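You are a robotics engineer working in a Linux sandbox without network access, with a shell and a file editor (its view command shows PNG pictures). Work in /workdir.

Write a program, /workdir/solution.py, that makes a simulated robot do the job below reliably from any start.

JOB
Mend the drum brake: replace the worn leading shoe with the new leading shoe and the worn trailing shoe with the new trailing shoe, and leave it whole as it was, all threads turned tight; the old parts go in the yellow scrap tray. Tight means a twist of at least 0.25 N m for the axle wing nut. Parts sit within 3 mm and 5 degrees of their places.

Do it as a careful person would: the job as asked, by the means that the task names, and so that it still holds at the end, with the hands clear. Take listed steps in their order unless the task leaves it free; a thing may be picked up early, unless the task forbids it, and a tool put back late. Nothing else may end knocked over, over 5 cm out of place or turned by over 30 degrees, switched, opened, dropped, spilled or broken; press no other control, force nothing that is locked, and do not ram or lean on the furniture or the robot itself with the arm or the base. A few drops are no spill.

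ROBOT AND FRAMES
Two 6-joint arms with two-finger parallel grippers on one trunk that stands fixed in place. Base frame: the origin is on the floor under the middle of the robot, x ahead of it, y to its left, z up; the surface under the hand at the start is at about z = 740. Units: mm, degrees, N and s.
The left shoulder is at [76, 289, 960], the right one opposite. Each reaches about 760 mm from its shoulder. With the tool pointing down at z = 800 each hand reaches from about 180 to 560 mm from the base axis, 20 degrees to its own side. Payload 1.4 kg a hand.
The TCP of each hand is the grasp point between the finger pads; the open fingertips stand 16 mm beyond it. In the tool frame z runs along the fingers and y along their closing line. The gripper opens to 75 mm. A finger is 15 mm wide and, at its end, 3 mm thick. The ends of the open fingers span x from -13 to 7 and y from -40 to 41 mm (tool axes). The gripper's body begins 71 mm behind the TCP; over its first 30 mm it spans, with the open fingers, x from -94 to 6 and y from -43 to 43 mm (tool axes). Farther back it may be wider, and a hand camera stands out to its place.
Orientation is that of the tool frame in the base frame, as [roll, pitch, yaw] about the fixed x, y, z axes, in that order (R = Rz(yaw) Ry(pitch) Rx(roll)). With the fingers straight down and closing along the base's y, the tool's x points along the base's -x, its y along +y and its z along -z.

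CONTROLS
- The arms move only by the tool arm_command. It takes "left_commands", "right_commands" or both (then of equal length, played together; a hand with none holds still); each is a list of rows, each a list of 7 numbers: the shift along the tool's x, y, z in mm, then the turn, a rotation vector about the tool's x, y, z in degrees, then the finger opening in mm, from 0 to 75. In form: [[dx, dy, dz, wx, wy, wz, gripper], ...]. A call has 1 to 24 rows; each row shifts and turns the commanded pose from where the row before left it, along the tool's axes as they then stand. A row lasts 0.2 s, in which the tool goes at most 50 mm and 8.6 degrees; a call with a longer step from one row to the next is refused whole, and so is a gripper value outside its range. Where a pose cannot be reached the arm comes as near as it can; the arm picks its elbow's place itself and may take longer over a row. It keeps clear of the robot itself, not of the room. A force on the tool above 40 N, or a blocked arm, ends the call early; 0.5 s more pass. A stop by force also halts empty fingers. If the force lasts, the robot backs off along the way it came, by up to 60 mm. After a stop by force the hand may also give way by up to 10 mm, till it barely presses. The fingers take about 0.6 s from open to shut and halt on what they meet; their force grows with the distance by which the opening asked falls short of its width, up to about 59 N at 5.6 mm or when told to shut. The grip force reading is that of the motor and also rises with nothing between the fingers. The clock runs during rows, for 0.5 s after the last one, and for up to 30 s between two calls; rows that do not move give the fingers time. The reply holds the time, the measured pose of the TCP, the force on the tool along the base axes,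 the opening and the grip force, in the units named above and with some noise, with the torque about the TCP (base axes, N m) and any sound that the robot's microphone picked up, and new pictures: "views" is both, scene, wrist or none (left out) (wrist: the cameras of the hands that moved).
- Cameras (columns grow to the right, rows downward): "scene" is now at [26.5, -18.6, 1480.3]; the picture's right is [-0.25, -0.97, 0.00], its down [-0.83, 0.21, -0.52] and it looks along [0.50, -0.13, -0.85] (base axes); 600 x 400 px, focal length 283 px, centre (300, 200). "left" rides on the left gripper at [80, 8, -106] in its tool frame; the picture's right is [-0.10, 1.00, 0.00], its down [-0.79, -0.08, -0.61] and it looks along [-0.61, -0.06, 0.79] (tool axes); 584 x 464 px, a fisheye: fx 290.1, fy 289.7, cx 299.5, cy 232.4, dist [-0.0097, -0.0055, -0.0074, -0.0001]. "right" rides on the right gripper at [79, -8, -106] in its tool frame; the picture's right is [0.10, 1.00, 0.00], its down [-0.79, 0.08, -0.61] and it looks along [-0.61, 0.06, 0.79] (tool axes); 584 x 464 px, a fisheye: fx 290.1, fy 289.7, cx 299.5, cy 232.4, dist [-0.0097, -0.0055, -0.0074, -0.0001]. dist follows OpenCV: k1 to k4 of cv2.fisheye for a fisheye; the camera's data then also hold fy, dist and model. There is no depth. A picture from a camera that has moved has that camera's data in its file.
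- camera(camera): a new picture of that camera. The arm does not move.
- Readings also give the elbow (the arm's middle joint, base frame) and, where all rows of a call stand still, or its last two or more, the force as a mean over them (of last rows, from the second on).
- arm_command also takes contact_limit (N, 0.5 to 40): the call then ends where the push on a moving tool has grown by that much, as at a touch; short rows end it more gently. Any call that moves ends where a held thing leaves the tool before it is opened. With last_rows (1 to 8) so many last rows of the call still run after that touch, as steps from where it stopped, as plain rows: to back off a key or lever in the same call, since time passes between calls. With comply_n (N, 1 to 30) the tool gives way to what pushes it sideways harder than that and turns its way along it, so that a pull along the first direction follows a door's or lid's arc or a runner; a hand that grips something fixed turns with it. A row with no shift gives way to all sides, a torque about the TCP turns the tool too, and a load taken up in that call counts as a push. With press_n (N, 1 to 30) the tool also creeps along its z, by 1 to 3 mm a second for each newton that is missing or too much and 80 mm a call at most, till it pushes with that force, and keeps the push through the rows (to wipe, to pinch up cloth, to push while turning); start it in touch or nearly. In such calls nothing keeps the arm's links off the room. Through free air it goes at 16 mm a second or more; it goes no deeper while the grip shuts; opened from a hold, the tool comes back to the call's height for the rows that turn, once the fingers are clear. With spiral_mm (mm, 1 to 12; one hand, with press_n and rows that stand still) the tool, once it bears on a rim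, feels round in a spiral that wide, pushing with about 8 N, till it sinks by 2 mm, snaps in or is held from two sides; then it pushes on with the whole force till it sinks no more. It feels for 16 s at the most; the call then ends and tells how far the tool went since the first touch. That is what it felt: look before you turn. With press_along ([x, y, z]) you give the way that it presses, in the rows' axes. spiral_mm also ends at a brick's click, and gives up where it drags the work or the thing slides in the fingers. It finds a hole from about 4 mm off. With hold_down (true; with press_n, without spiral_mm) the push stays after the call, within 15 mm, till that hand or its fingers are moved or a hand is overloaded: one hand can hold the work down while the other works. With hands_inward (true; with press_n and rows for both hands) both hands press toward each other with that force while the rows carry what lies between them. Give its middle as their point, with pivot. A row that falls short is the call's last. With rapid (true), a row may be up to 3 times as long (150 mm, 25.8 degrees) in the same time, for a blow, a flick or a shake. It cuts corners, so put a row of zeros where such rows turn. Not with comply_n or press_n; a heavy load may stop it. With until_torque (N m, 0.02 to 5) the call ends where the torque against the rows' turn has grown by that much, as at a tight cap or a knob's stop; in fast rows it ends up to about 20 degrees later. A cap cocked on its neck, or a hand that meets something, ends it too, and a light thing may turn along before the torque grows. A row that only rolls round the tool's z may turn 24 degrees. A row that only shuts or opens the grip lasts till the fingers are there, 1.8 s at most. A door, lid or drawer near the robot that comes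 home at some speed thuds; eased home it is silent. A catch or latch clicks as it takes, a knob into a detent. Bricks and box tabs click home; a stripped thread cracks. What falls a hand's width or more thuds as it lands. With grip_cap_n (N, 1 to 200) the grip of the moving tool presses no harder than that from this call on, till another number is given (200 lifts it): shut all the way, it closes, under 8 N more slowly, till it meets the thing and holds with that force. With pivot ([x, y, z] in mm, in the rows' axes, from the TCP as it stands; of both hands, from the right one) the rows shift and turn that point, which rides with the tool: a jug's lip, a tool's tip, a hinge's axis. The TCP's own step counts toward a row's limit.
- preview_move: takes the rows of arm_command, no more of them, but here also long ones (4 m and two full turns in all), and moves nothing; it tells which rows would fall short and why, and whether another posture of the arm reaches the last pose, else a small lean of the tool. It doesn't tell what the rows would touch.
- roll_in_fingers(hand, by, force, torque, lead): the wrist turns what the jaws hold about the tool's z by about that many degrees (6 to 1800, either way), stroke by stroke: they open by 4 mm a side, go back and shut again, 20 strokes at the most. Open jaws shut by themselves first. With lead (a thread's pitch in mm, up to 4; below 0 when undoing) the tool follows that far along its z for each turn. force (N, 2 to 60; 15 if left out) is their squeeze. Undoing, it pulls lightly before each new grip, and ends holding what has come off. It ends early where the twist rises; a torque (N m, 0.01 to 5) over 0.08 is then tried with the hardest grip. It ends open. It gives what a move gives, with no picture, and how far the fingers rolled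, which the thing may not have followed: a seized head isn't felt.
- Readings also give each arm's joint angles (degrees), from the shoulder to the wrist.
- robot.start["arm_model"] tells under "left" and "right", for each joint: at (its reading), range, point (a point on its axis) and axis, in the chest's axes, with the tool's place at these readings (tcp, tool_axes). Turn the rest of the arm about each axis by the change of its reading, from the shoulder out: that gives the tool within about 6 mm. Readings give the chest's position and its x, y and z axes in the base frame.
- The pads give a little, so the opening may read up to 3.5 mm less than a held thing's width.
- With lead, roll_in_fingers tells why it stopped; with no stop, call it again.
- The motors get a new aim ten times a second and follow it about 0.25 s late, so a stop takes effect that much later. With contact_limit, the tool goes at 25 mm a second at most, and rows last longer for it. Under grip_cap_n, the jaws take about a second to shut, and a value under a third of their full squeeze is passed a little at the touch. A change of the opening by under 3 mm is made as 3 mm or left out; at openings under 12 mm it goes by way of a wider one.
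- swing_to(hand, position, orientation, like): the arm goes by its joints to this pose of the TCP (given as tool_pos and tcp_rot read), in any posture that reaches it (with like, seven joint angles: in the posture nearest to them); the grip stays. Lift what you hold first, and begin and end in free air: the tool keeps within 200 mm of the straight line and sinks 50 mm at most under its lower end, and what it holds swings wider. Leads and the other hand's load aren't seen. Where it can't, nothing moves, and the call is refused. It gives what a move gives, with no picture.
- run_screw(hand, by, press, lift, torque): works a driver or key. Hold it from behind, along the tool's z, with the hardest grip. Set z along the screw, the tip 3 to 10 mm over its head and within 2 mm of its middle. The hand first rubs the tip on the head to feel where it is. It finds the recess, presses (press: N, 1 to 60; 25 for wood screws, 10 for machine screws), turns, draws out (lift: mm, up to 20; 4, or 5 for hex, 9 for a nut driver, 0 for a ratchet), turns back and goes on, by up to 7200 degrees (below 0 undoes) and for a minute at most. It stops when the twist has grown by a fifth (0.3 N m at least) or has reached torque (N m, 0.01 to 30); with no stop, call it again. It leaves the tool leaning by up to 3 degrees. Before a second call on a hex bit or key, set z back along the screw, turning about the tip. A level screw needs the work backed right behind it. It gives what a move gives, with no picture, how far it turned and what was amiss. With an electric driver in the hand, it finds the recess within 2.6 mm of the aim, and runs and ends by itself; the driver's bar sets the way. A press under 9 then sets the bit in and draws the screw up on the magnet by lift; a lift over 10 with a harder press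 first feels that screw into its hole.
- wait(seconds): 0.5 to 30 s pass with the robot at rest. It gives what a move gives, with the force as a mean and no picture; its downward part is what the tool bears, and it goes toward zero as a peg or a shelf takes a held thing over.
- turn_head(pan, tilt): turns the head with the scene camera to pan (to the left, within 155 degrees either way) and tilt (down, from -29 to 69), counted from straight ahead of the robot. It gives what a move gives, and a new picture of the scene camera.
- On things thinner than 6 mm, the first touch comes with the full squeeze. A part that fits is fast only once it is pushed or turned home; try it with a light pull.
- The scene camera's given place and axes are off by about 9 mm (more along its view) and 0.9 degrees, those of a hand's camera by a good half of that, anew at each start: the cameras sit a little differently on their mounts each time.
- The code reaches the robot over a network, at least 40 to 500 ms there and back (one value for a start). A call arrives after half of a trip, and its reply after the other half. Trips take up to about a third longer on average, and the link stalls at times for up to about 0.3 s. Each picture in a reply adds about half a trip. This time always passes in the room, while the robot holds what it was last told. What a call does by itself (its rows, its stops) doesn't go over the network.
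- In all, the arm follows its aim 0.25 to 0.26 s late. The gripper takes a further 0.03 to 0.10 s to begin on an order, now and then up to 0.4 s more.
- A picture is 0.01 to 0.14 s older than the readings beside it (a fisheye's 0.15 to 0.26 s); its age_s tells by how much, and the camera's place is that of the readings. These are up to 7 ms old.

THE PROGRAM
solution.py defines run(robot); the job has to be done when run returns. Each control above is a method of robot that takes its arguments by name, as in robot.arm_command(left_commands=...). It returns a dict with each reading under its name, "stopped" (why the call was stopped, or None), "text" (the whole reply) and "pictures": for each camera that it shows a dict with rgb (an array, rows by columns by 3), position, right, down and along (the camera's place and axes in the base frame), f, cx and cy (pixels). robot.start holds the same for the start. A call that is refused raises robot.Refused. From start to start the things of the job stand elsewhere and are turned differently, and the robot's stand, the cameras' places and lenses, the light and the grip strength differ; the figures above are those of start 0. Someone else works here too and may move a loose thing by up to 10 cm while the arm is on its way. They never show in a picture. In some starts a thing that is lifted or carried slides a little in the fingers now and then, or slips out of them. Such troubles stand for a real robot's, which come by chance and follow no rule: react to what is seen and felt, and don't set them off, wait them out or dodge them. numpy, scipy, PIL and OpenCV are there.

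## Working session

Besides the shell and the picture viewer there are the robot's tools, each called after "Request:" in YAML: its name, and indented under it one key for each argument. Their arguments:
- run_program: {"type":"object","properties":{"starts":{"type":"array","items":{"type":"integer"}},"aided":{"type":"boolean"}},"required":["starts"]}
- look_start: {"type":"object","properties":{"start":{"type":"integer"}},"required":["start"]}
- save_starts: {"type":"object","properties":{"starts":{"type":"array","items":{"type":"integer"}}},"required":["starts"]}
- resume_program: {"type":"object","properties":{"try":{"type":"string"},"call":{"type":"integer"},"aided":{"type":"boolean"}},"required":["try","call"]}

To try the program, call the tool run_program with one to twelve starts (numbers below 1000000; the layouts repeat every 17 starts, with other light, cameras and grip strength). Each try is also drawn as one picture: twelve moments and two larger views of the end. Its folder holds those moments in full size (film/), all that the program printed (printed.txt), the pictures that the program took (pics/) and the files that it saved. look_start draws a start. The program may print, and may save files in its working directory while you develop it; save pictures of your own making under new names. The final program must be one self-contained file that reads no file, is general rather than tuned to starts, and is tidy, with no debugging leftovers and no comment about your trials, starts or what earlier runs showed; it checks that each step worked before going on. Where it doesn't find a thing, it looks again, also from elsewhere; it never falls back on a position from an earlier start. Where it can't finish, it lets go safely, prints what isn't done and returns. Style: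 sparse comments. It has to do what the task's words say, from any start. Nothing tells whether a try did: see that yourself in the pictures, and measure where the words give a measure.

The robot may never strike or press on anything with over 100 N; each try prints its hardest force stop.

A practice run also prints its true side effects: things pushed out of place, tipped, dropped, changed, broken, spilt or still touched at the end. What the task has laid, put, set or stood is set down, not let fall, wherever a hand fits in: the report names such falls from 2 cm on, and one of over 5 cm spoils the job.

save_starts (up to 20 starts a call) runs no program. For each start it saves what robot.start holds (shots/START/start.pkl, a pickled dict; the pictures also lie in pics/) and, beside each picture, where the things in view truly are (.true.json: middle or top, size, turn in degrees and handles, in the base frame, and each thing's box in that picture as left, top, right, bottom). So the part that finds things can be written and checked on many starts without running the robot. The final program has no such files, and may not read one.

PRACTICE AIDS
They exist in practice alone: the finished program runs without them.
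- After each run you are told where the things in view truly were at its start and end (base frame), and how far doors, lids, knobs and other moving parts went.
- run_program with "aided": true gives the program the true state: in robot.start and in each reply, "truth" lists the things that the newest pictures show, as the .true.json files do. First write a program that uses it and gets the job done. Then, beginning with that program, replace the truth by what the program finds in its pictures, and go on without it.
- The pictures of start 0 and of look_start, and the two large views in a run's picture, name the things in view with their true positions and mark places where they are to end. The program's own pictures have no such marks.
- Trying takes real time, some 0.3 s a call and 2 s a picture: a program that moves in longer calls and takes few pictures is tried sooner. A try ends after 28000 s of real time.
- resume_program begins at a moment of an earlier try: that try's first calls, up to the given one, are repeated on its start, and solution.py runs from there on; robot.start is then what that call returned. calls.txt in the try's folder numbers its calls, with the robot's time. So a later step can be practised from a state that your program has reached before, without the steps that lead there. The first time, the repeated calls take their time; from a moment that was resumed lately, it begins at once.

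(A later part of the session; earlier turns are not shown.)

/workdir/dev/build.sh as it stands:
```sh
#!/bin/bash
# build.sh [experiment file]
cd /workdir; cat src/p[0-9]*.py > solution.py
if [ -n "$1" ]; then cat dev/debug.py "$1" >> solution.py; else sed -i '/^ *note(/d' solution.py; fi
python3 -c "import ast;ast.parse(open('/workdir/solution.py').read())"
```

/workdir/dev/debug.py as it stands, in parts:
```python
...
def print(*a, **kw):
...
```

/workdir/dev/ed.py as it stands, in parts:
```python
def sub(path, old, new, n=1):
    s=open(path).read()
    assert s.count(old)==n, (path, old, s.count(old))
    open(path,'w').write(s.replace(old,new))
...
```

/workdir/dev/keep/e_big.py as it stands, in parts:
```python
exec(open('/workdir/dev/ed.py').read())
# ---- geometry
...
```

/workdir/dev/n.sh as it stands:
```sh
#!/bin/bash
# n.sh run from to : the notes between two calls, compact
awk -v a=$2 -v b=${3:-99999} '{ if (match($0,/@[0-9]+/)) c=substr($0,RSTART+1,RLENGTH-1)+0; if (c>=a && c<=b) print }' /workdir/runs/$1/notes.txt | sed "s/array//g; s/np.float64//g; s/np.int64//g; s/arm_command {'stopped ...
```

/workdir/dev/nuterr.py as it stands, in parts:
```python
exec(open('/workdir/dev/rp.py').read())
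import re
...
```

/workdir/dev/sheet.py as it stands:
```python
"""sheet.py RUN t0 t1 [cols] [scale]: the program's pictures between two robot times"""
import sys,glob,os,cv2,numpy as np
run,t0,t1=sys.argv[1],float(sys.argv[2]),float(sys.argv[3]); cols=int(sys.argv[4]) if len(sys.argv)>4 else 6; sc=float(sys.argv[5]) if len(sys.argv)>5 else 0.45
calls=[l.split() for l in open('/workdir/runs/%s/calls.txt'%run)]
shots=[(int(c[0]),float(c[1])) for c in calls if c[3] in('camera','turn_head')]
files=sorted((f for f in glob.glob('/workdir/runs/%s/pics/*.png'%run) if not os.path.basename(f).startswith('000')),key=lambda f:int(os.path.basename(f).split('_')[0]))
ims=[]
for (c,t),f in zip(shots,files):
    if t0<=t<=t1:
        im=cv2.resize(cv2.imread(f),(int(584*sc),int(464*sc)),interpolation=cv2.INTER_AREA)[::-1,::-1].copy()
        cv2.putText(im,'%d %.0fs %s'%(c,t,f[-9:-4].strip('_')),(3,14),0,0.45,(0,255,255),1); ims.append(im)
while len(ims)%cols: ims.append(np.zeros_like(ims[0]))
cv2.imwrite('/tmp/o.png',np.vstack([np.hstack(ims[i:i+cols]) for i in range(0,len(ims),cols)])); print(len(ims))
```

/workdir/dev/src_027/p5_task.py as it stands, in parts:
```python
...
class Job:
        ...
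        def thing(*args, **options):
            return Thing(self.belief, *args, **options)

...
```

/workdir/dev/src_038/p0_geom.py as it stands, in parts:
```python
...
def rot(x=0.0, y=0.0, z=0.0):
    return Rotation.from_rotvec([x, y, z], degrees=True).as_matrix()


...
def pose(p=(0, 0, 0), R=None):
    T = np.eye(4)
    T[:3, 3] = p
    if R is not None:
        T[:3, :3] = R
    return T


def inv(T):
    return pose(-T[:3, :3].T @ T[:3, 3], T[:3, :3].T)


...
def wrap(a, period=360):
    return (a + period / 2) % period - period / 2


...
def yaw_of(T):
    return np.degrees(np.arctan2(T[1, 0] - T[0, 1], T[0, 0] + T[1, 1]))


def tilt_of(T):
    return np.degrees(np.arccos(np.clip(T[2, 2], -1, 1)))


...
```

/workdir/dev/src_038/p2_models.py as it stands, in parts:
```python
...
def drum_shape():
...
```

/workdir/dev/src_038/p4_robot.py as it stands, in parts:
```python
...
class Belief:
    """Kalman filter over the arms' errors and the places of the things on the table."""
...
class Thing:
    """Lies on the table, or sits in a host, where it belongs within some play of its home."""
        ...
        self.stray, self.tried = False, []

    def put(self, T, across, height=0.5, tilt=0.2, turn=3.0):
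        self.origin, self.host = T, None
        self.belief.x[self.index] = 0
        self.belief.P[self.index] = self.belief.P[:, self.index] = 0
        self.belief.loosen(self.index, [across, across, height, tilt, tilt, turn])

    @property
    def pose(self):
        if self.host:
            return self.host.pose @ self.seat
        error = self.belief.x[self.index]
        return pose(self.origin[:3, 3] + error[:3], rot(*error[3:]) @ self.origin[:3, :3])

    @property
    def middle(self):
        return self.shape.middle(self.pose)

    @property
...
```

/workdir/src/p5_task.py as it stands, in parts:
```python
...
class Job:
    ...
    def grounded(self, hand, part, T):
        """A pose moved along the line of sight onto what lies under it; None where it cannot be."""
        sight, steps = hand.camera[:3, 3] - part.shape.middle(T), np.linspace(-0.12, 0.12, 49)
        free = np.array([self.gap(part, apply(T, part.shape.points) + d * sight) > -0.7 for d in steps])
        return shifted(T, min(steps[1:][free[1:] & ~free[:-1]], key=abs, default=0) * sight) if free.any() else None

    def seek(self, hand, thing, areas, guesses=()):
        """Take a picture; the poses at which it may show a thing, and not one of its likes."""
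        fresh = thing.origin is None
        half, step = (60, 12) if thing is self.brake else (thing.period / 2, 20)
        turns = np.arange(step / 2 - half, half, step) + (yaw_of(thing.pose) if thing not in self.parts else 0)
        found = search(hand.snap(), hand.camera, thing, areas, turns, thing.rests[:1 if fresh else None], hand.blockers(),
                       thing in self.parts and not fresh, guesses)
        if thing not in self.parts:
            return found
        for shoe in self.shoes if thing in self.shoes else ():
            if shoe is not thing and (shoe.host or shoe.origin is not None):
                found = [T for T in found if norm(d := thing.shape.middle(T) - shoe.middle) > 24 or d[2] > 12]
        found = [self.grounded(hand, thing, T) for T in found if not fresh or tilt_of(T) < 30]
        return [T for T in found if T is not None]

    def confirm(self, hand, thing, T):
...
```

View /tmp/o.png

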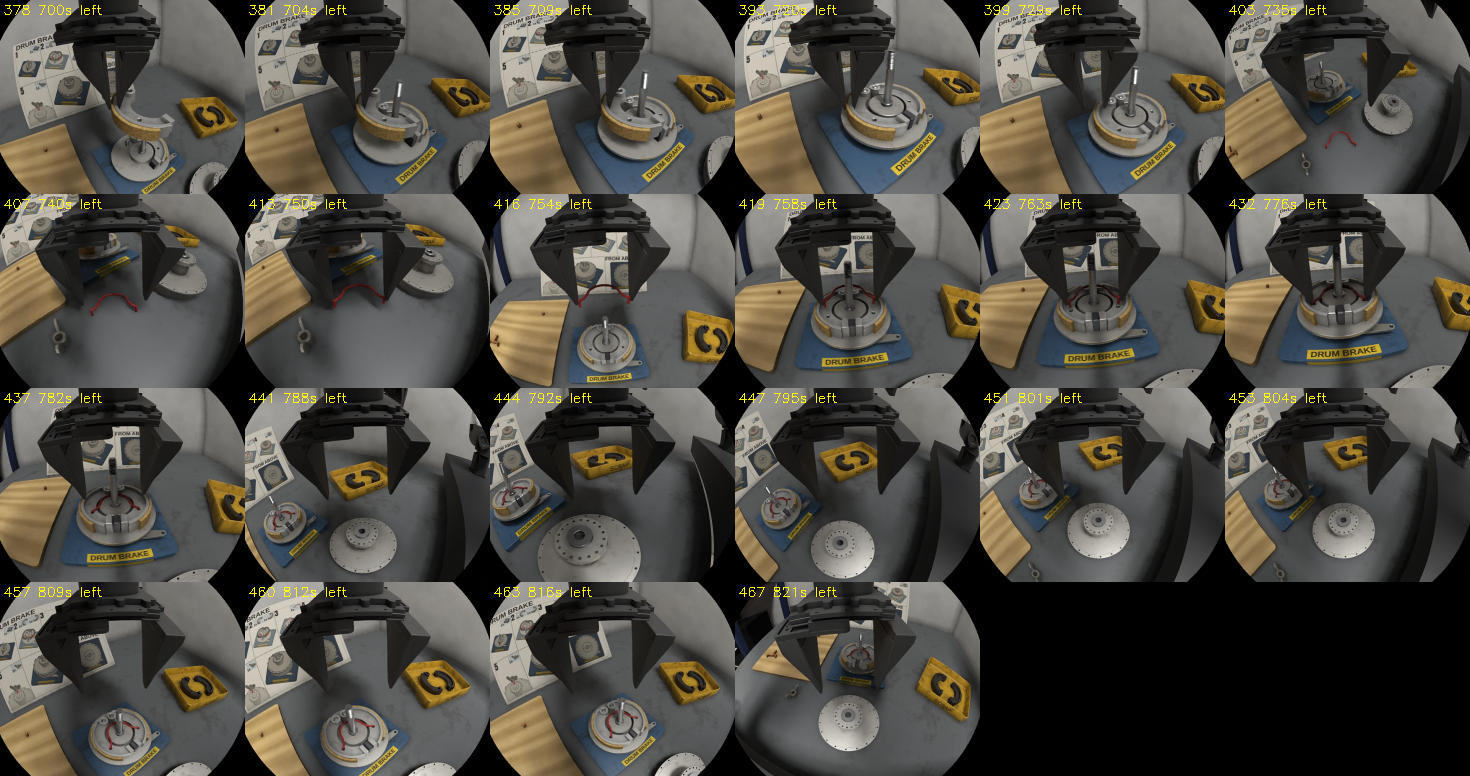

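```bash
cd /workdir; cat > dev/rec.py <<'EOF'
"""rec.py RUN...: times at which a recovery or a search began, judged from calls.txt"""
import sys
for run in sys.argv[1:]:
    C=[l.split() for l in open('/workdir/runs/%s/calls.txt'%run)]; t=[float(c[1]) for c in C]
    print(run,len(C),'pics',sum(c[3]=='camera' for c in C),[(i+1,round(t[i]),round(t[i]-t[i-1],1),C[i-1][3][:3]) for i in range(32,len(C)) if C[i][3]=='wait' and t[i]-t[i-1]>1.85])
EOF
python3 dev/rec.py $(cd runs; ls -d 038_*)
```

```text
038_start500 662 pics 101 []
038_start501 737 pics 120 [(439, 769, 2.8, 'cam'), (472, 826, 2.3, 'cam')]
038_start502 680 pics 100 []
038_start503 681 pics 109 [(442, 857, 3.1, 'cam')]
038_start504 671 pics 101 []
038_start505 691 pics 101 []
038_start506 726 pics 114 [(345, 676, 2.3, 'arm'), (373, 757, 2.4, 'cam'), (403, 846, 16.2, 'cam')]
038_start507 733 pics 126 [(316, 570, 2.0, 'arm'), (452, 804, 2.7, 'cam'), (480, 841, 2.2, 'cam')]
038_start508 669 pics 106 [(476, 860, 9.5, 'cam')]
038_start509 681 pics 101 []
038_start510 674 pics 100 []
038_start511 830 pics 141 [(172, 375, 2.2, 'arm'), (198, 441, 2.4, 'cam'), (364, 756, 2.2, 'arm'), (467, 990, 2.2, 'arm'), (500, 1055, 2.4, 'cam'), (532, 1117, 2.5, 'cam')]
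```

```bash
cd /workdir; python3 dev/sheet.py 038_start511 355 480 7 0.36; cp /tmp/o.png /tmp/o1.png; python3 dev/sheet.py 038_start511 960 1150 7 0.36; cp /tmp/o.png /tmp/o2.png; python3 dev/sheet.py 038_start506 655 900 7 0.36; cp /tmp/o.png /tmp/o3.png
```

```text
14
28
28
```

View /tmp/o1.png

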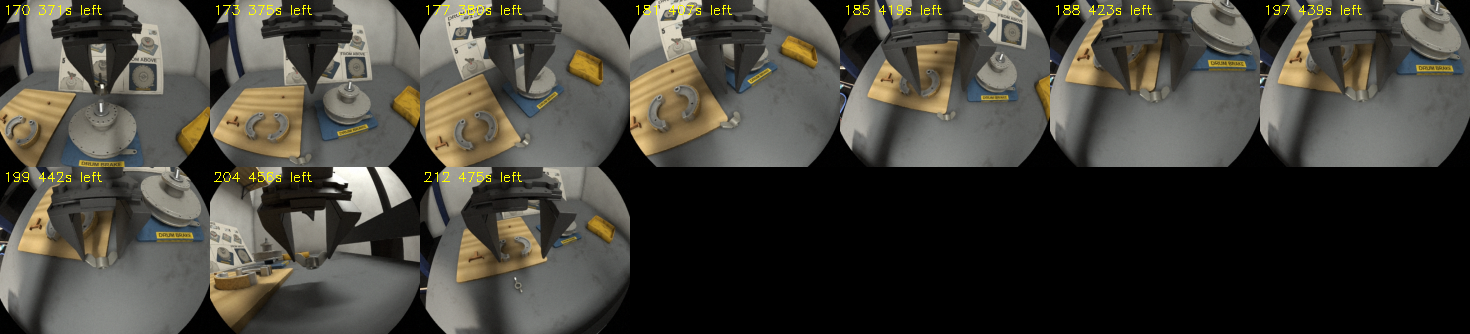

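View /tmp/o2.png

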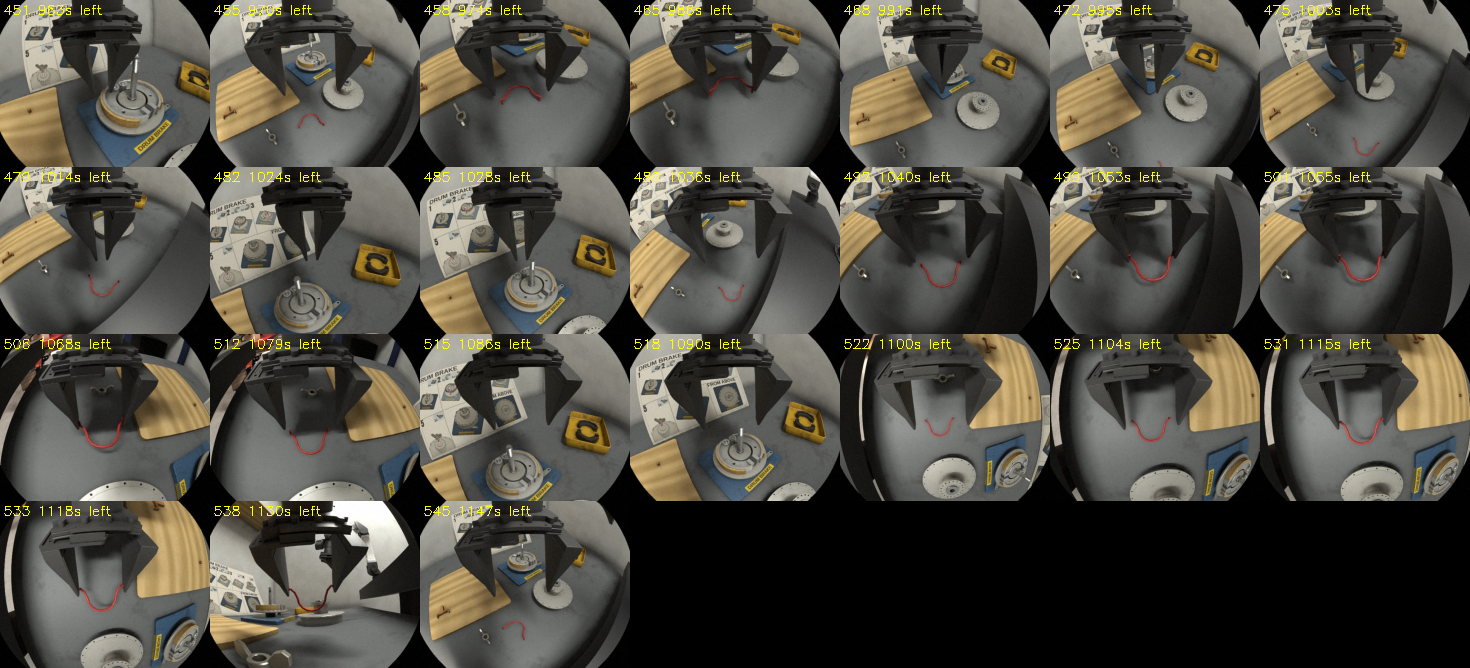

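View /tmp/o3.png

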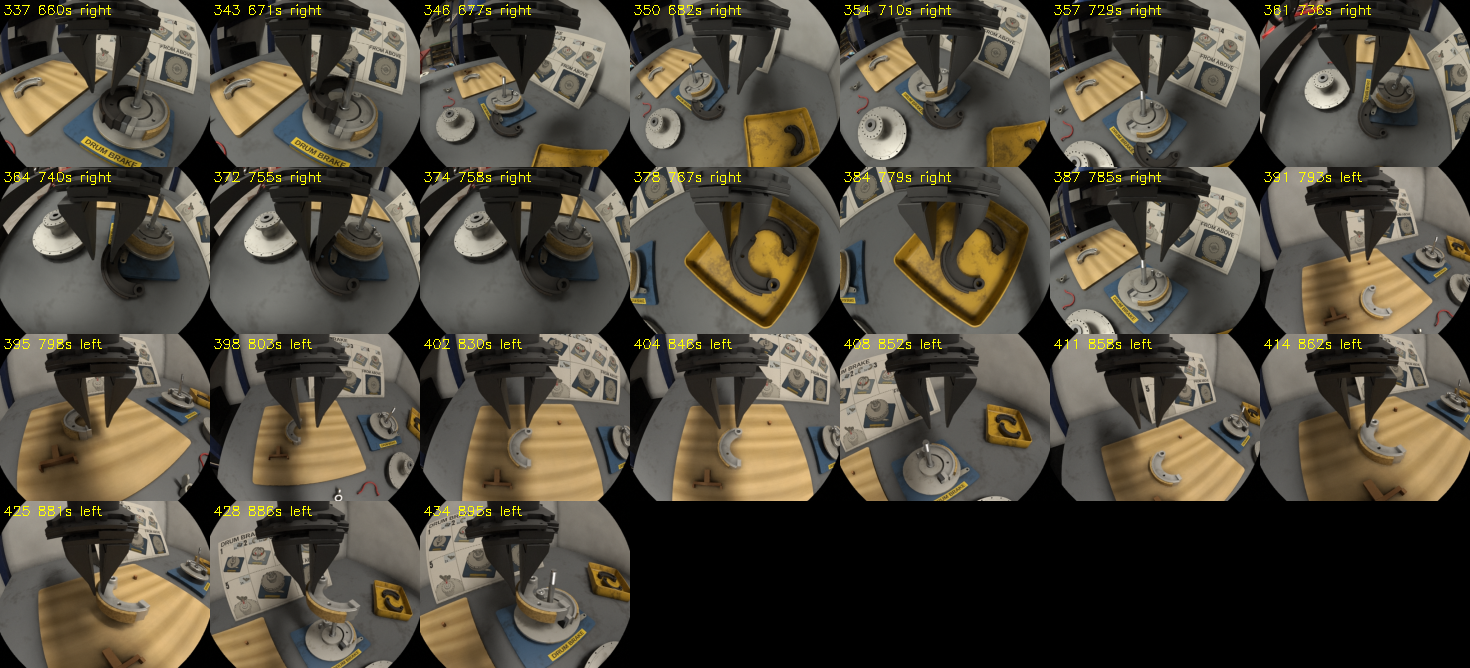

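```bash
cd /workdir; cat > /tmp/e.py <<'EOF'
exec(open('/workdir/dev/ed.py').read())
sub(R, '''    @property
    def middle(self):
        return self.shape.middle(self.pose)
''', '''    def least_turned(self, T):
        """Of the poses in which it looks as at T, the one nearest to the last known."""
        turn = yaw_of(inv(self.pose) @ T)
        return T @ pose(R=rot(z=wrap(turn, self.period) - turn))

    @property
    def middle(self):
        return self.shape.middle(self.pose)
''')
sub(T, """        found = [self.grounded(hand, thing, T) for T in found if not fresh or tilt_of(T) < 30]
        return [T for T in found if T is not None]
""", """        found = [T for T in found if tilt_of(T) < 30] if fresh else map(thing.least_turned, found)
        return [T for T in map(partial(self.grounded, hand, thing), found) if T is not None]
""")
EOF
python3 /tmp/e.py; dev/build.sh dev/t4.py; sed -n '/def seek/,/def confirm/p' src/p5_task.py; python3 - <<'EOF'
exec(open('/workdir/dev/rp.py').read())
t=Thing(Belief(),'d',drum_shape(),64,period=20); t.put(pose([0,0,0],rot(z=-42)),3)
print([round(yaw_of(t.least_turned(pose([1,2,3],rot(z=a))))) for a in (-2,18,5,-9,100)])
t=Thing(Belief(),'d',drum_shape(),64); t.put(pose([0,0,0],rot(z=-42)),3)
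T=pose([1,2,3],rot(x=170)@rot(z=140)); print(abs(t.least_turned(T)-T).max())
EOF
```

```text
    def seek(self, hand, thing, areas, guesses=()):
        """Take a picture; the poses at which it may show a thing, and not one of its likes."""
        fresh = thing.origin is None
        half, step = (60, 12) if thing is self.brake else (thing.period / 2, 20)
        turns = np.arange(step / 2 - half, half, step) + (yaw_of(thing.pose) if thing not in self.parts else 0)
        found = search(hand.snap(), hand.camera, thing, areas, turns, thing.rests[:1 if fresh else None], hand.blockers(),
                       thing in self.parts and not fresh, guesses)
        if thing not in self.parts:
            return found
        for shoe in self.shoes if thing in self.shoes else ():
            if shoe is not thing and (shoe.host or shoe.origin is not None):
                found = [T for T in found if norm(d := thing.shape.middle(T) - shoe.middle) > 24 or d[2] > 12]
        found = [T for T in found if tilt_of(T) < 30] if fresh else map(thing.least_turned, found)
        return [T for T in map(partial(self.grounded, hand, thing), found) if T is not None]

    def confirm(self, hand, thing, T):
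[-42, -42, -35, -49, -40]
0.0
```

Request:
run_program:
  starts: [317,323,324,325,326,327,328,329]
  aided: true

```text
start 317: the program ran to its end; ended at 1447 s after 722 calls; force stops 0; side effects: none; picture: runs/040_start317/film.png
truly, at the start (base frame, mm): brake back plate middle [520.0, 93.0, 798.0], turned -84.0 degrees; new leading shoe middle [475.0, 296.0, 758.0], turned -90.0 degrees; new trailing shoe middle [475.0, 378.0, 758.0], turned 90.0 degrees; brake drum middle [520.0, 93.0, 807.0], turned -84.0 degrees; axle wing nut middle [520.0, 93.0, 849.0], turned -84.0 degrees; tray top [525.0, -167.0, 744.0], turned -52.0 degrees; brake parts board middle [545.0, 392.0, 749.0], turned -90.0 degrees; yellow scrap tray middle [525.0, -167.0, 757.0], turned -52.0 degrees
truly, at the end (base frame, mm): brake back plate middle [520.0, 93.0, 798.0], turned -84.0 degrees; brake drum middle [520.0, 93.0, 807.0], turned -84.0 degrees; axle wing nut middle [520.0, 93.0, 858.0], turned 6.0 degrees; worn leading shoe middle [547.0, -197.0, 753.0], turned -53.0 degrees; worn trailing shoe middle [501.0, -140.0, 753.0], turned 128.0 degrees; tray top [525.0, -167.0, 744.0], turned -52.0 degrees; yellow scrap tray middle [525.0, -167.0, 757.0], turned -52.0 degrees; drum brake leaflet middle [823.0, 146.0, 873.0], turned -90.0 degrees; brake parts board middle [545.0, 392.0, 749.0], turned -90.0 degrees
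PLAN {'nut-in': 15, 'drum-out': 14, 'new leading shoe-in': 29, 'nut-out': 14}

start 323: the program ran to its end; ended at 1525 s after 803 calls; force stops 0; side effects: none; picture: runs/040_start323/film.png
truly, at the start (base frame, mm): brake back plate middle [492.0, -31.0, 798.0], turned -92.0 degrees; new leading shoe middle [475.0, 146.0, 758.0], turned -90.0 degrees; new trailing shoe middle [475.0, 228.0, 758.0], turned 90.0 degrees; brake drum middle [492.0, -31.0, 807.0], turned -92.0 degrees; axle wing nut middle [492.0, -31.0, 849.0], turned -92.0 degrees; tray top [490.0, -319.0, 744.0], turned -117.0 degrees; yellow scrap tray middle [490.0, -319.0, 757.0], turned -117.0 degrees; brake parts board middle [545.0, 242.0, 749.0], turned -90.0 degrees
truly, at the end (base frame, mm): brake back plate middle [492.0, -31.0, 798.0], turned -92.0 degrees; new leading shoe middle [491.0, -57.0, 785.0], turned -92.0 degrees; new trailing shoe middle [492.0, -5.0, 785.0], turned 89.0 degrees; red horseshoe spring middle [496.0, -31.0, 785.0], turned -92.0 degrees; brake drum middle [492.0, -31.0, 807.0], turned -91.0 degrees; axle wing nut middle [492.0, -31.0, 858.0], turned 64.0 degrees; worn leading shoe middle [472.0, -368.0, 753.0], turned -114.0 degrees; worn trailing shoe middle [505.0, -295.0, 753.0], turned 66.0 degrees; tray top [490.0, -334.0, 744.0], turned -114.0 degrees; brake parts board middle [545.0, 242.0, 749.0], turned -90.0 degrees; yellow scrap tray middle [490.0, -334.0, 757.0], turned -114.0 degrees; drum brake leaflet middle [818.0, -96.0, 873.0], turned -91.0 degrees
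PLAN {'spring-out': 29, 'spring-in': 22, 'nut-out': 19, 'new trailing shoe-in': 14}

start 324: the program ran to its end; ended at 1478 s after 754 calls; force stops 0; side effects: none; picture: runs/040_start324/film.png
truly, at the start (base frame, mm): brake back plate middle [521.0, 19.0, 798.0], turned -84.0 degrees; new leading shoe middle [475.0, 196.0, 758.0], turned -90.0 degrees; new trailing shoe middle [475.0, 278.0, 758.0], turned 90.0 degrees; brake drum middle [521.0, 19.0, 807.0], turned -84.0 degrees; axle wing nut middle [521.0, 19.0, 849.0], turned -84.0 degrees; tray top [480.0, -281.0, 744.0], turned -68.0 degrees; brake parts board middle [545.0, 292.0, 749.0], turned -90.0 degrees; yellow scrap tray middle [480.0, -281.0, 757.0], turned -68.0 degrees
truly, at the end (base frame, mm): brake back plate middle [521.0, 19.0, 798.0], turned -84.0 degrees; brake drum middle [521.0, 19.0, 807.0], turned -84.0 degrees; axle wing nut middle [521.0, 19.0, 858.0], turned -2.0 degrees; worn leading shoe middle [494.0, -321.0, 753.0], turned -67.0 degrees; worn trailing shoe middle [464.0, -245.0, 753.0], turned 113.0 degrees; tray top [480.0, -281.0, 744.0], turned -68.0 degrees; drum brake leaflet middle [810.0, 23.0, 873.0], turned -89.0 degrees; yellow scrap tray middle [480.0, -281.0, 757.0], turned -68.0 degrees; brake parts board middle [545.0, 292.0, 749.0], turned -90.0 degrees
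PLAN {'drum-out': 13, 'spring-out': 20, 'new leading shoe-in': 28, 'nut-in': 28}

start 325: the program ran to its end; ended at 2559 s after 1129 calls; force stops 0; side effects: none; picture: runs/040_start325/film.png
truly, at the start (base frame, mm): brake back plate middle [530.0, 68.0, 798.0], turned -88.0 degrees; new leading shoe middle [476.0, 261.0, 758.0], turned -91.0 degrees; new trailing shoe middle [478.0, 343.0, 758.0], turned 89.0 degrees; brake drum middle [530.0, 68.0, 807.0], turned -88.0 degrees; axle wing nut middle [530.0, 68.0, 849.0], turned -88.0 degrees; tray top [493.0, -240.0, 744.0], turned -102.0 degrees; yellow scrap tray middle [493.0, -240.0, 757.0], turned -102.0 degrees; brake parts board middle [549.0, 356.0, 749.0], turned -91.0 degrees
truly, at the end (base frame, mm): brake back plate middle [530.0, 68.0, 798.0], turned -88.0 degrees; new leading shoe middle [531.0, 42.0, 785.0], turned -88.0 degrees; new trailing shoe middle [506.0, 371.0, 758.0], turned 46.0 degrees; red horseshoe spring middle [285.0, -60.0, 746.0], turned -73.0 degrees; brake drum middle [354.0, 66.0, 770.0], turned -101.0 degrees; axle wing nut middle [340.0, 189.0, 752.0], turned -20.0 degrees; worn leading shoe middle [484.0, -280.0, 753.0], turned -101.0 degrees; worn trailing shoe middle [501.0, -199.0, 753.0], turned 79.0 degrees; tray top [493.0, -240.0, 744.0], turned -102.0 degrees; yellow scrap tray middle [493.0, -240.0, 757.0], turned -102.0 degrees; brake parts board middle [549.0, 356.0, 749.0], turned -91.0 degrees
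PLAN {'nut-out': 17, 'new trailing shoe-in': 20, 'spring-out': 19, 'nut-in': 16}
FAILED 7 fit the new trailing shoe Trouble(Mishap('the new trailing shoe did not lie right')) @1109

start 326: the program ran to its end; ended at 849 s after 361 calls; force stops 0; side effects: none; picture: runs/040_start326/film.png
truly, at the start (base frame, mm): brake back plate middle [506.0, -80.0, 798.0], turned -91.0 degrees; new leading shoe middle [477.0, 144.0, 758.0], turned -91.0 degrees; new trailing shoe middle [478.0, 227.0, 758.0], turned 89.0 degrees; brake drum middle [506.0, -80.0, 807.0], turned -91.0 degrees; axle wing nut middle [506.0, -80.0, 849.0], turned -91.0 degrees; tray top [436.0, -314.0, 744.0], turned -104.0 degrees; yellow scrap tray middle [436.0, -314.0, 757.0], turned -104.0 degrees; brake parts board middle [549.0, 240.0, 749.0], turned -91.0 degrees
truly, at the end (base frame, mm): 
PLAN {'spring-out': 16, 'drum-out': 16, 'nut-in': 21, 'new leading shoe-in': 23}
FAILED 5 fit the new leading shoe Trouble('the new leading shoe was not found') @359

start 327: the program ran to its end; ended at 1256 s after 570 calls; force stops 0; side effects: br worn1 was dropped, not set down; picture: runs/040_start327/film.png
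truly, at the start (base frame, mm): brake back plate middle [503.0, -84.0, 798.0], turned -86.0 degrees; new leading shoe middle [477.0, 101.0, 758.0], turned -89.0 degrees; new trailing shoe middle [476.0, 184.0, 758.0], turned 91.0 degrees; brake drum middle [503.0, -84.0, 807.0], turned -86.0 degrees; axle wing nut middle [503.0, -84.0, 849.0], turned -86.0 degrees; tray top [515.0, -297.0, 744.0], turned -86.0 degrees; yellow scrap tray middle [515.0, -297.0, 757.0], turned -86.0 degrees; brake parts board middle [547.0, 198.0, 749.0], turned -89.0 degrees
truly, at the end (base frame, mm): brake back plate middle [503.0, -84.0, 798.0], turned -86.0 degrees; new leading shoe middle [504.0, -110.0, 785.0], turned -86.0 degrees; new trailing shoe middle [501.0, -57.0, 785.0], turned 92.0 degrees; red horseshoe spring middle [506.0, -84.0, 785.0], turned -87.0 degrees; brake drum middle [503.0, -85.0, 807.0], turned -86.0 degrees; axle wing nut middle [503.0, -84.0, 858.0], turned 60.0 degrees; worn leading shoe middle [516.0, -340.0, 753.0], turned -85.0 degrees; worn trailing shoe middle [507.0, -245.0, 753.0], turned 90.0 degrees; tray top [515.0, -297.0, 744.0], turned -86.0 degrees; yellow scrap tray middle [515.0, -297.0, 757.0], turned -86.0 degrees; drum brake leaflet middle [823.0, -106.0, 873.0], turned -91.0 degrees; brake parts board middle [547.0, 198.0, 749.0], turned -89.0 degrees
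PLAN {'worn trailing shoe-out': 18, 'new trailing shoe-in': 23, 'spring-in': 13, 'nut-in': 22}

start 328: the program ran to its end; ended at 436 s after 222 calls; force stops 0; side effects: none; picture: runs/040_start328/film.png
truly, at the start (base frame, mm): brake back plate middle [492.0, 64.0, 798.0], turned -85.0 degrees; new leading shoe middle [479.0, 266.0, 758.0], turned -90.0 degrees; new trailing shoe middle [479.0, 349.0, 758.0], turned 90.0 degrees; brake drum middle [492.0, 64.0, 807.0], turned -85.0 degrees; axle wing nut middle [492.0, 64.0, 849.0], turned -85.0 degrees; tray top [536.0, -204.0, 744.0], turned -78.0 degrees; brake parts board middle [549.0, 362.0, 749.0], turned -90.0 degrees; yellow scrap tray middle [536.0, -204.0, 757.0], turned -78.0 degrees
truly, at the end (base frame, mm): brake back plate middle [492.0, 64.0, 798.0], turned -85.0 degrees; new leading shoe middle [479.0, 266.0, 758.0], turned -90.0 degrees; new trailing shoe middle [479.0, 349.0, 758.0], turned 90.0 degrees; brake drum middle [471.0, 58.0, 854.0], turned -83.0 degrees; axle wing nut middle [344.0, 250.0, 752.0], turned -10.0 degrees; worn leading shoe middle [494.0, 38.0, 785.0], turned -85.0 degrees; worn trailing shoe middle [489.0, 90.0, 785.0], turned 95.0 degrees; tray top [536.0, -204.0, 744.0], turned -78.0 degrees; brake parts board middle [549.0, 362.0, 749.0], turned -90.0 degrees; yellow scrap tray middle [536.0, -204.0, 757.0], turned -78.0 degrees
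PLAN {'nut-in': 11, 'spring-in': 23, 'drum-out': 19, 'worn leading shoe-out': 27}
FAILED 2 take off the drum Trouble('the drum was not found') @220

start 329: the program ran to its end; ended at 1388 s after 659 calls; force stops 0; side effects: none; picture: runs/040_start329/film.png
truly, at the start (base frame, mm): brake back plate middle [503.0, 37.0, 798.0], turned -93.0 degrees; new leading shoe middle [474.0, 246.0, 758.0], turned -90.0 degrees; new trailing shoe middle [474.0, 328.0, 758.0], turned 90.0 degrees; brake drum middle [503.0, 37.0, 807.0], turned -93.0 degrees; axle wing nut middle [503.0, 37.0, 849.0], turned -93.0 degrees; tray top [475.0, -240.0, 744.0], turned -102.0 degrees; yellow scrap tray middle [475.0, -240.0, 757.0], turned -102.0 degrees; brake parts board middle [545.0, 342.0, 749.0], turned -90.0 degrees
truly, at the end (base frame, mm): brake back plate middle [503.0, 37.0, 798.0], turned -93.0 degrees; brake drum middle [503.0, 37.0, 807.0], turned -94.0 degrees; axle wing nut middle [503.0, 37.0, 858.0], turned -1.0 degrees; worn leading shoe middle [466.0, -281.0, 753.0], turned -101.0 degrees; worn trailing shoe middle [478.0, -202.0, 753.0], turned 79.0 degrees; tray top [475.0, -240.0, 744.0], turned -102.0 degrees; yellow scrap tray middle [475.0, -240.0, 757.0], turned -102.0 degrees; drum brake leaflet middle [817.0, 67.0, 873.0], turned -91.0 degrees; brake parts board middle [545.0, 342.0, 749.0], turned -90.0 degrees
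PLAN {'nut-out': 22, 'worn leading shoe-out': 13, 'spring-in': 20, 'new leading shoe-in': 15}
```

```bash
cd /workdir; echo 328; W=220 dev/n.sh 040_start328 185 222; echo; echo 326; W=220 dev/n.sh 040_start326 300 365
```

```text
328
 33 l see brake sup 0.94 d [-0.2 -0.1 0.1 0. -0.1 0.1] at [491.2 62. -0.1] [-0. 0. 4.5] @187
 34 l held drum sup 0.78 d [0. -0.5 0.5 0.2 -0.5 0.4] at [490.6 61.7 121.1] [0.4 -0.2 4.6] @194
 place 0 [319. 20. 768.2] 19 -48 @194
 INJECT drum-out [394.9 28.4 145.8] @195
 MISHAP injected @196
 fits [(0.25, 0.15, [502, 31, 761.], 2), (0.2, 0.19, [472, 52, 763.], 3), (0.2, 0.2, [447, 72, 763.], 4), (0.15, 0.09, [522, 34, 777.], 2), (0.16, 0.07, [473, 134, 776.], 1)] @202
 fits [(0.2, 0.15, [397, 0, 764.], 0), (0.21, 0.17, [400, 31, 771.], 3), (0.17, 0.07, [439, 138, 767.], 1), (0.2, 0.14, [410, 76, 765.], 5)] @205
 fits [(0.4, 0.35, [489, 308, 763.], 10), (0.19, 0.13, [447, 270, 779.], 3), (0.16, 0.06, [411, 122, 762.], 3), (0.09, 0.0, [421, -22, 775.], 3)] @208
 fits [(0.21, 0.2, [473, 47, 769.], 2), (0.23, 0.18, [501, 64, 764.], 3), (0.16, 0.12, [441, 46, 773.], 1), (0.1, 0.05, [395, 32, 773.], 1), (0.14, 0.03, [243, -271, 775.], 2)] @211
 fits [(0.18, 0.15, [516, 35, 768.], 2), (0.26, 0.21, [459, 4, 810.], 4), (0.22, 0.1, [667, 34, 773.], 3), (0.17, 0.07, [483, 74, 778.], 4), (0.19, 0.11, [531, 93, 871.], 0)] @214
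 fits [(0.39, 0.34, [473, 306, 771.], 2), (0.15, 0.09, [478, 233, 774.], 3)] @217
 fits [(0.18, 0.11, [414, 40, 761.], 3), (0.21, 0.06, [447, -41, 779.], 5), (0.14, 0.06, [377, 25, 771.], 3), (0.05, 0.03, [256, -246, 768.], 0), (0.07, 0.02, [441, -169, 769.], 1)] @220
 truth brake drum [471.0, 58.0, 854.0] yaw -83.0 tilt 61 [771.0, 937.0]
 truth drum brake leaflet [794.0, -55.0, 873.0] yaw -80.0 tilt 0 [740.0, 1005.0]
FAILED 2 take off the drum Trouble('the drum was not found') @220
 truth brake back plate [492.0, 64.0, 798.0] yaw -85.0 tilt 0 [740.0, 856.0]
 truth new leading shoe [479.0, 266.0, 758.0] yaw -90.0 tilt 0 [749.0, 767.0]
 truth new trailing shoe [479.0, 349.0, 758.0] yaw 90.0 tilt 180 [749.0, 767.0]
 truth brake drum [471.0, 58.0, 854.0] yaw -83.0 tilt 61 [771.0, 937.0]
 truth axle wing nut [344.0, 250.0, 752.0] yaw -10.0 tilt 0 [740.0, 764.0]
 truth brake parts board [549.0, 362.0, 749.0] yaw -90.0 tilt 0 [740.0, 759.0]
 truth yellow scrap tray [536.0, -204.0, 757.0] yaw -78.0 tilt 0 [740.0, 775.0]
 truth drum brake leaflet [794.0, -55.0, 873.0] yaw -80.0 tilt 0 [740.0, 1005.0]
 truth red horseshoe spring [496.0, 65.0, 785.0] yaw -85.0 tilt 0 [780.0, 791.0]
 truth worn leading shoe [494.0, 38.0, 785.0] yaw -85.0 tilt 0 [776.0, 794.0]
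 truth worn trailing shoe [489.0, 90.0, 785.0] yaw 95.0 tilt 180 [776.0, 794.0]

326
 MISHAP stopped in row 7 (left hand): the held thing left the tool
 fits [(0.76, 0.72, [470, 150, 758.], 1), (0.74, 0.71, [473, 232, 758.], 178), (0.61, 0.55, [513, -67, 767.], 177), (0.77, 0.19, [399, 167, 758.], 96), (0.41, 0.36, [331, 8, 761.], 87)] @307
 fits [(0.74, 0.72, [469, 149, 759.], 1), (0.31, 0.25, [452, 135, 772.], 90), (0.29, 0.23, [487, 134, 768.], 92), (0.25, 0.23, [504, 154, 776.], 91), (0.3, 0.13, [443, 174, 765.], 3)] @311
 60 l see new leading shoe sup 0.90 d [-0.4 0.2 1.1 0.1 0.1 0. ] at [471.1 175.2 17.9] [-0.4 0.2 -2.4] @311
 61 l see brake sup 0.86 d [0.7 -0.5 1.7 -0.3 -0.1 0.1] at [500.9 -78.4 -0.4] [0.1 -0.1 -1.2] @314
 62 l meas worn trailing shoe sup 0.89 d [0.6 -0.4 -0.8 0.1 -0.6 0.6] @314
 seat [0.6 -0.4 44.2 0.1 -0.6 0.6] @314
 truth new leading shoe [477.0, 144.0, 758.0] yaw -91.0 tilt 0 [749.0, 767.0]
 63 l see new leading shoe sup 0.88 d [0.7 -1.1 -1.4 -0. -0.2 -0.2] at [470.7 175.1 17.3] [-0.1 0.4 -2.6] @319
 64 l see new leading shoe sup 0.94 d [0.5 -0.2 0.2 0.3 -0.3 0.1] at [470.8 175.1 17.3] [0.1 0.1 -2.5] @323
 65 l held new leading shoe sup 0.89 d [-0.2 -0.5 1.5 1.7 -0.3 1. ] at [469.2 174.4 44. ] [1.7 0.1 -1.5] @333
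 slide [-1.8 0.5 -2.8 1.8 -1. 0.2] @333
 !! call 334 arm_command {'heard': 'thud'}
 INJECT new leading shoe-in [480.1 98.1 163.7] @334
 MISHAP injected @335
 fits [(0.68, 0.66, [472, 234, 758.], 179), (0.63, 0.54, [503, -57, 772.], 178), (0.58, 0.55, [472, 197, 774.], 92)] @341
 fits [(0.67, 0.64, [472, 233, 756.], 178), (0.36, 0.32, [332, -95, 746.], 180), (0.32, 0.27, [436, -98, 766.], 89), (0.35, 0.29, [330, -2, 750.], 89), (0.32, 0.24, [395, -127, 767.], 93)] @344
 fits [(0.76, 0.73, [470, 233, 758.], 179), (0.68, 0.31, [397, 147, 763.], 83), (0.69, 0.15, [398, 222, 762.], 84), (0.7, 0.13, [397, 177, 766.], 84), (0.41, 0.35, [468, -39, 775.], 100)] @347
 fits [(0.65, 0.57, [506, -55, 772.], 177), (0.61, 0.38, [432, -71, 759.], 99), (0.64, 0.05, [519, 100, 775.], 81), (0.31, 0.23, [356, -25, 751.], 170), (0.23, 0.2, [441, -73, 847.], 176)] @350
 fits [(0.74, 0.71, [499, -53, 783.], 179), (0.4, 0.38, [532, -71, 751.], 2), (0.39, 0.36, [545, -107, 755.], 178), (0.26, 0.26, [552, -48, 762.], 92), (0.34, 0.23, [397, -138, 754.], 101)] @353
 fits [(0.71, 0.64, [470, 233, 756.], 179), (0.29, 0.23, [447, 4, 767.], 88)] @356
 fits [(0.77, 0.73, [499, -50, 785.], 179), (0.48, 0.45, [431, -74, 754.], 102), (0.36, 0.36, [472, -57, 754.], 90), (0.34, 0.33, [527, -130, 755.], 4), (0.35, 0.29, [435, -98, 772.], 92)] @359
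 truth new leading shoe [477.0, 144.0, 758.0] yaw -91.0 tilt 0 [749.0, 767.0]
FAILED 5 fit the new leading shoe Trouble('the new leading shoe was not found') @359
 truth brake back plate [506.0, -80.0, 798.0] yaw -91.0 tilt 0 [740.0, 856.0]
 truth new leading shoe [477.0, 144.0, 758.0] yaw -91.0 tilt 0 [749.0, 767.0]
 truth new trailing shoe [478.0, 227.0, 758.0] yaw 89.0 tilt 180 [749.0, 767.0]
 truth brake drum [325.0, -54.0, 770.0] yaw -73.0 tilt 0 [740.0, 800.0]
 truth axle wing nut [269.0, 52.0, 752.0] yaw 59.0 tilt 0 [740.0, 764.0]
 truth yellow scrap tray [436.0, -314.0, 757.0] yaw -104.0 tilt 0 [740.0, 775.0]
 truth brake parts board [549.0, 240.0, 749.0] yaw -91.0 tilt 0 [740.0, 759.0]
 truth drum brake leaflet [827.0, -51.0, 873.0] yaw -91.0 tilt 0 [740.0, 1005.0]
 truth red horseshoe spring [508.0, -81.0, 800.0] yaw -91.0 tilt 1 [794.0, 806.0]
 truth worn leading shoe [505.0, -106.0, 785.0] yaw -90.0 tilt 0 [776.0, 794.0]
 truth worn trailing shoe [505.0, -54.0, 785.0] yaw 89.0 tilt 180 [776.0, 794.0]
```

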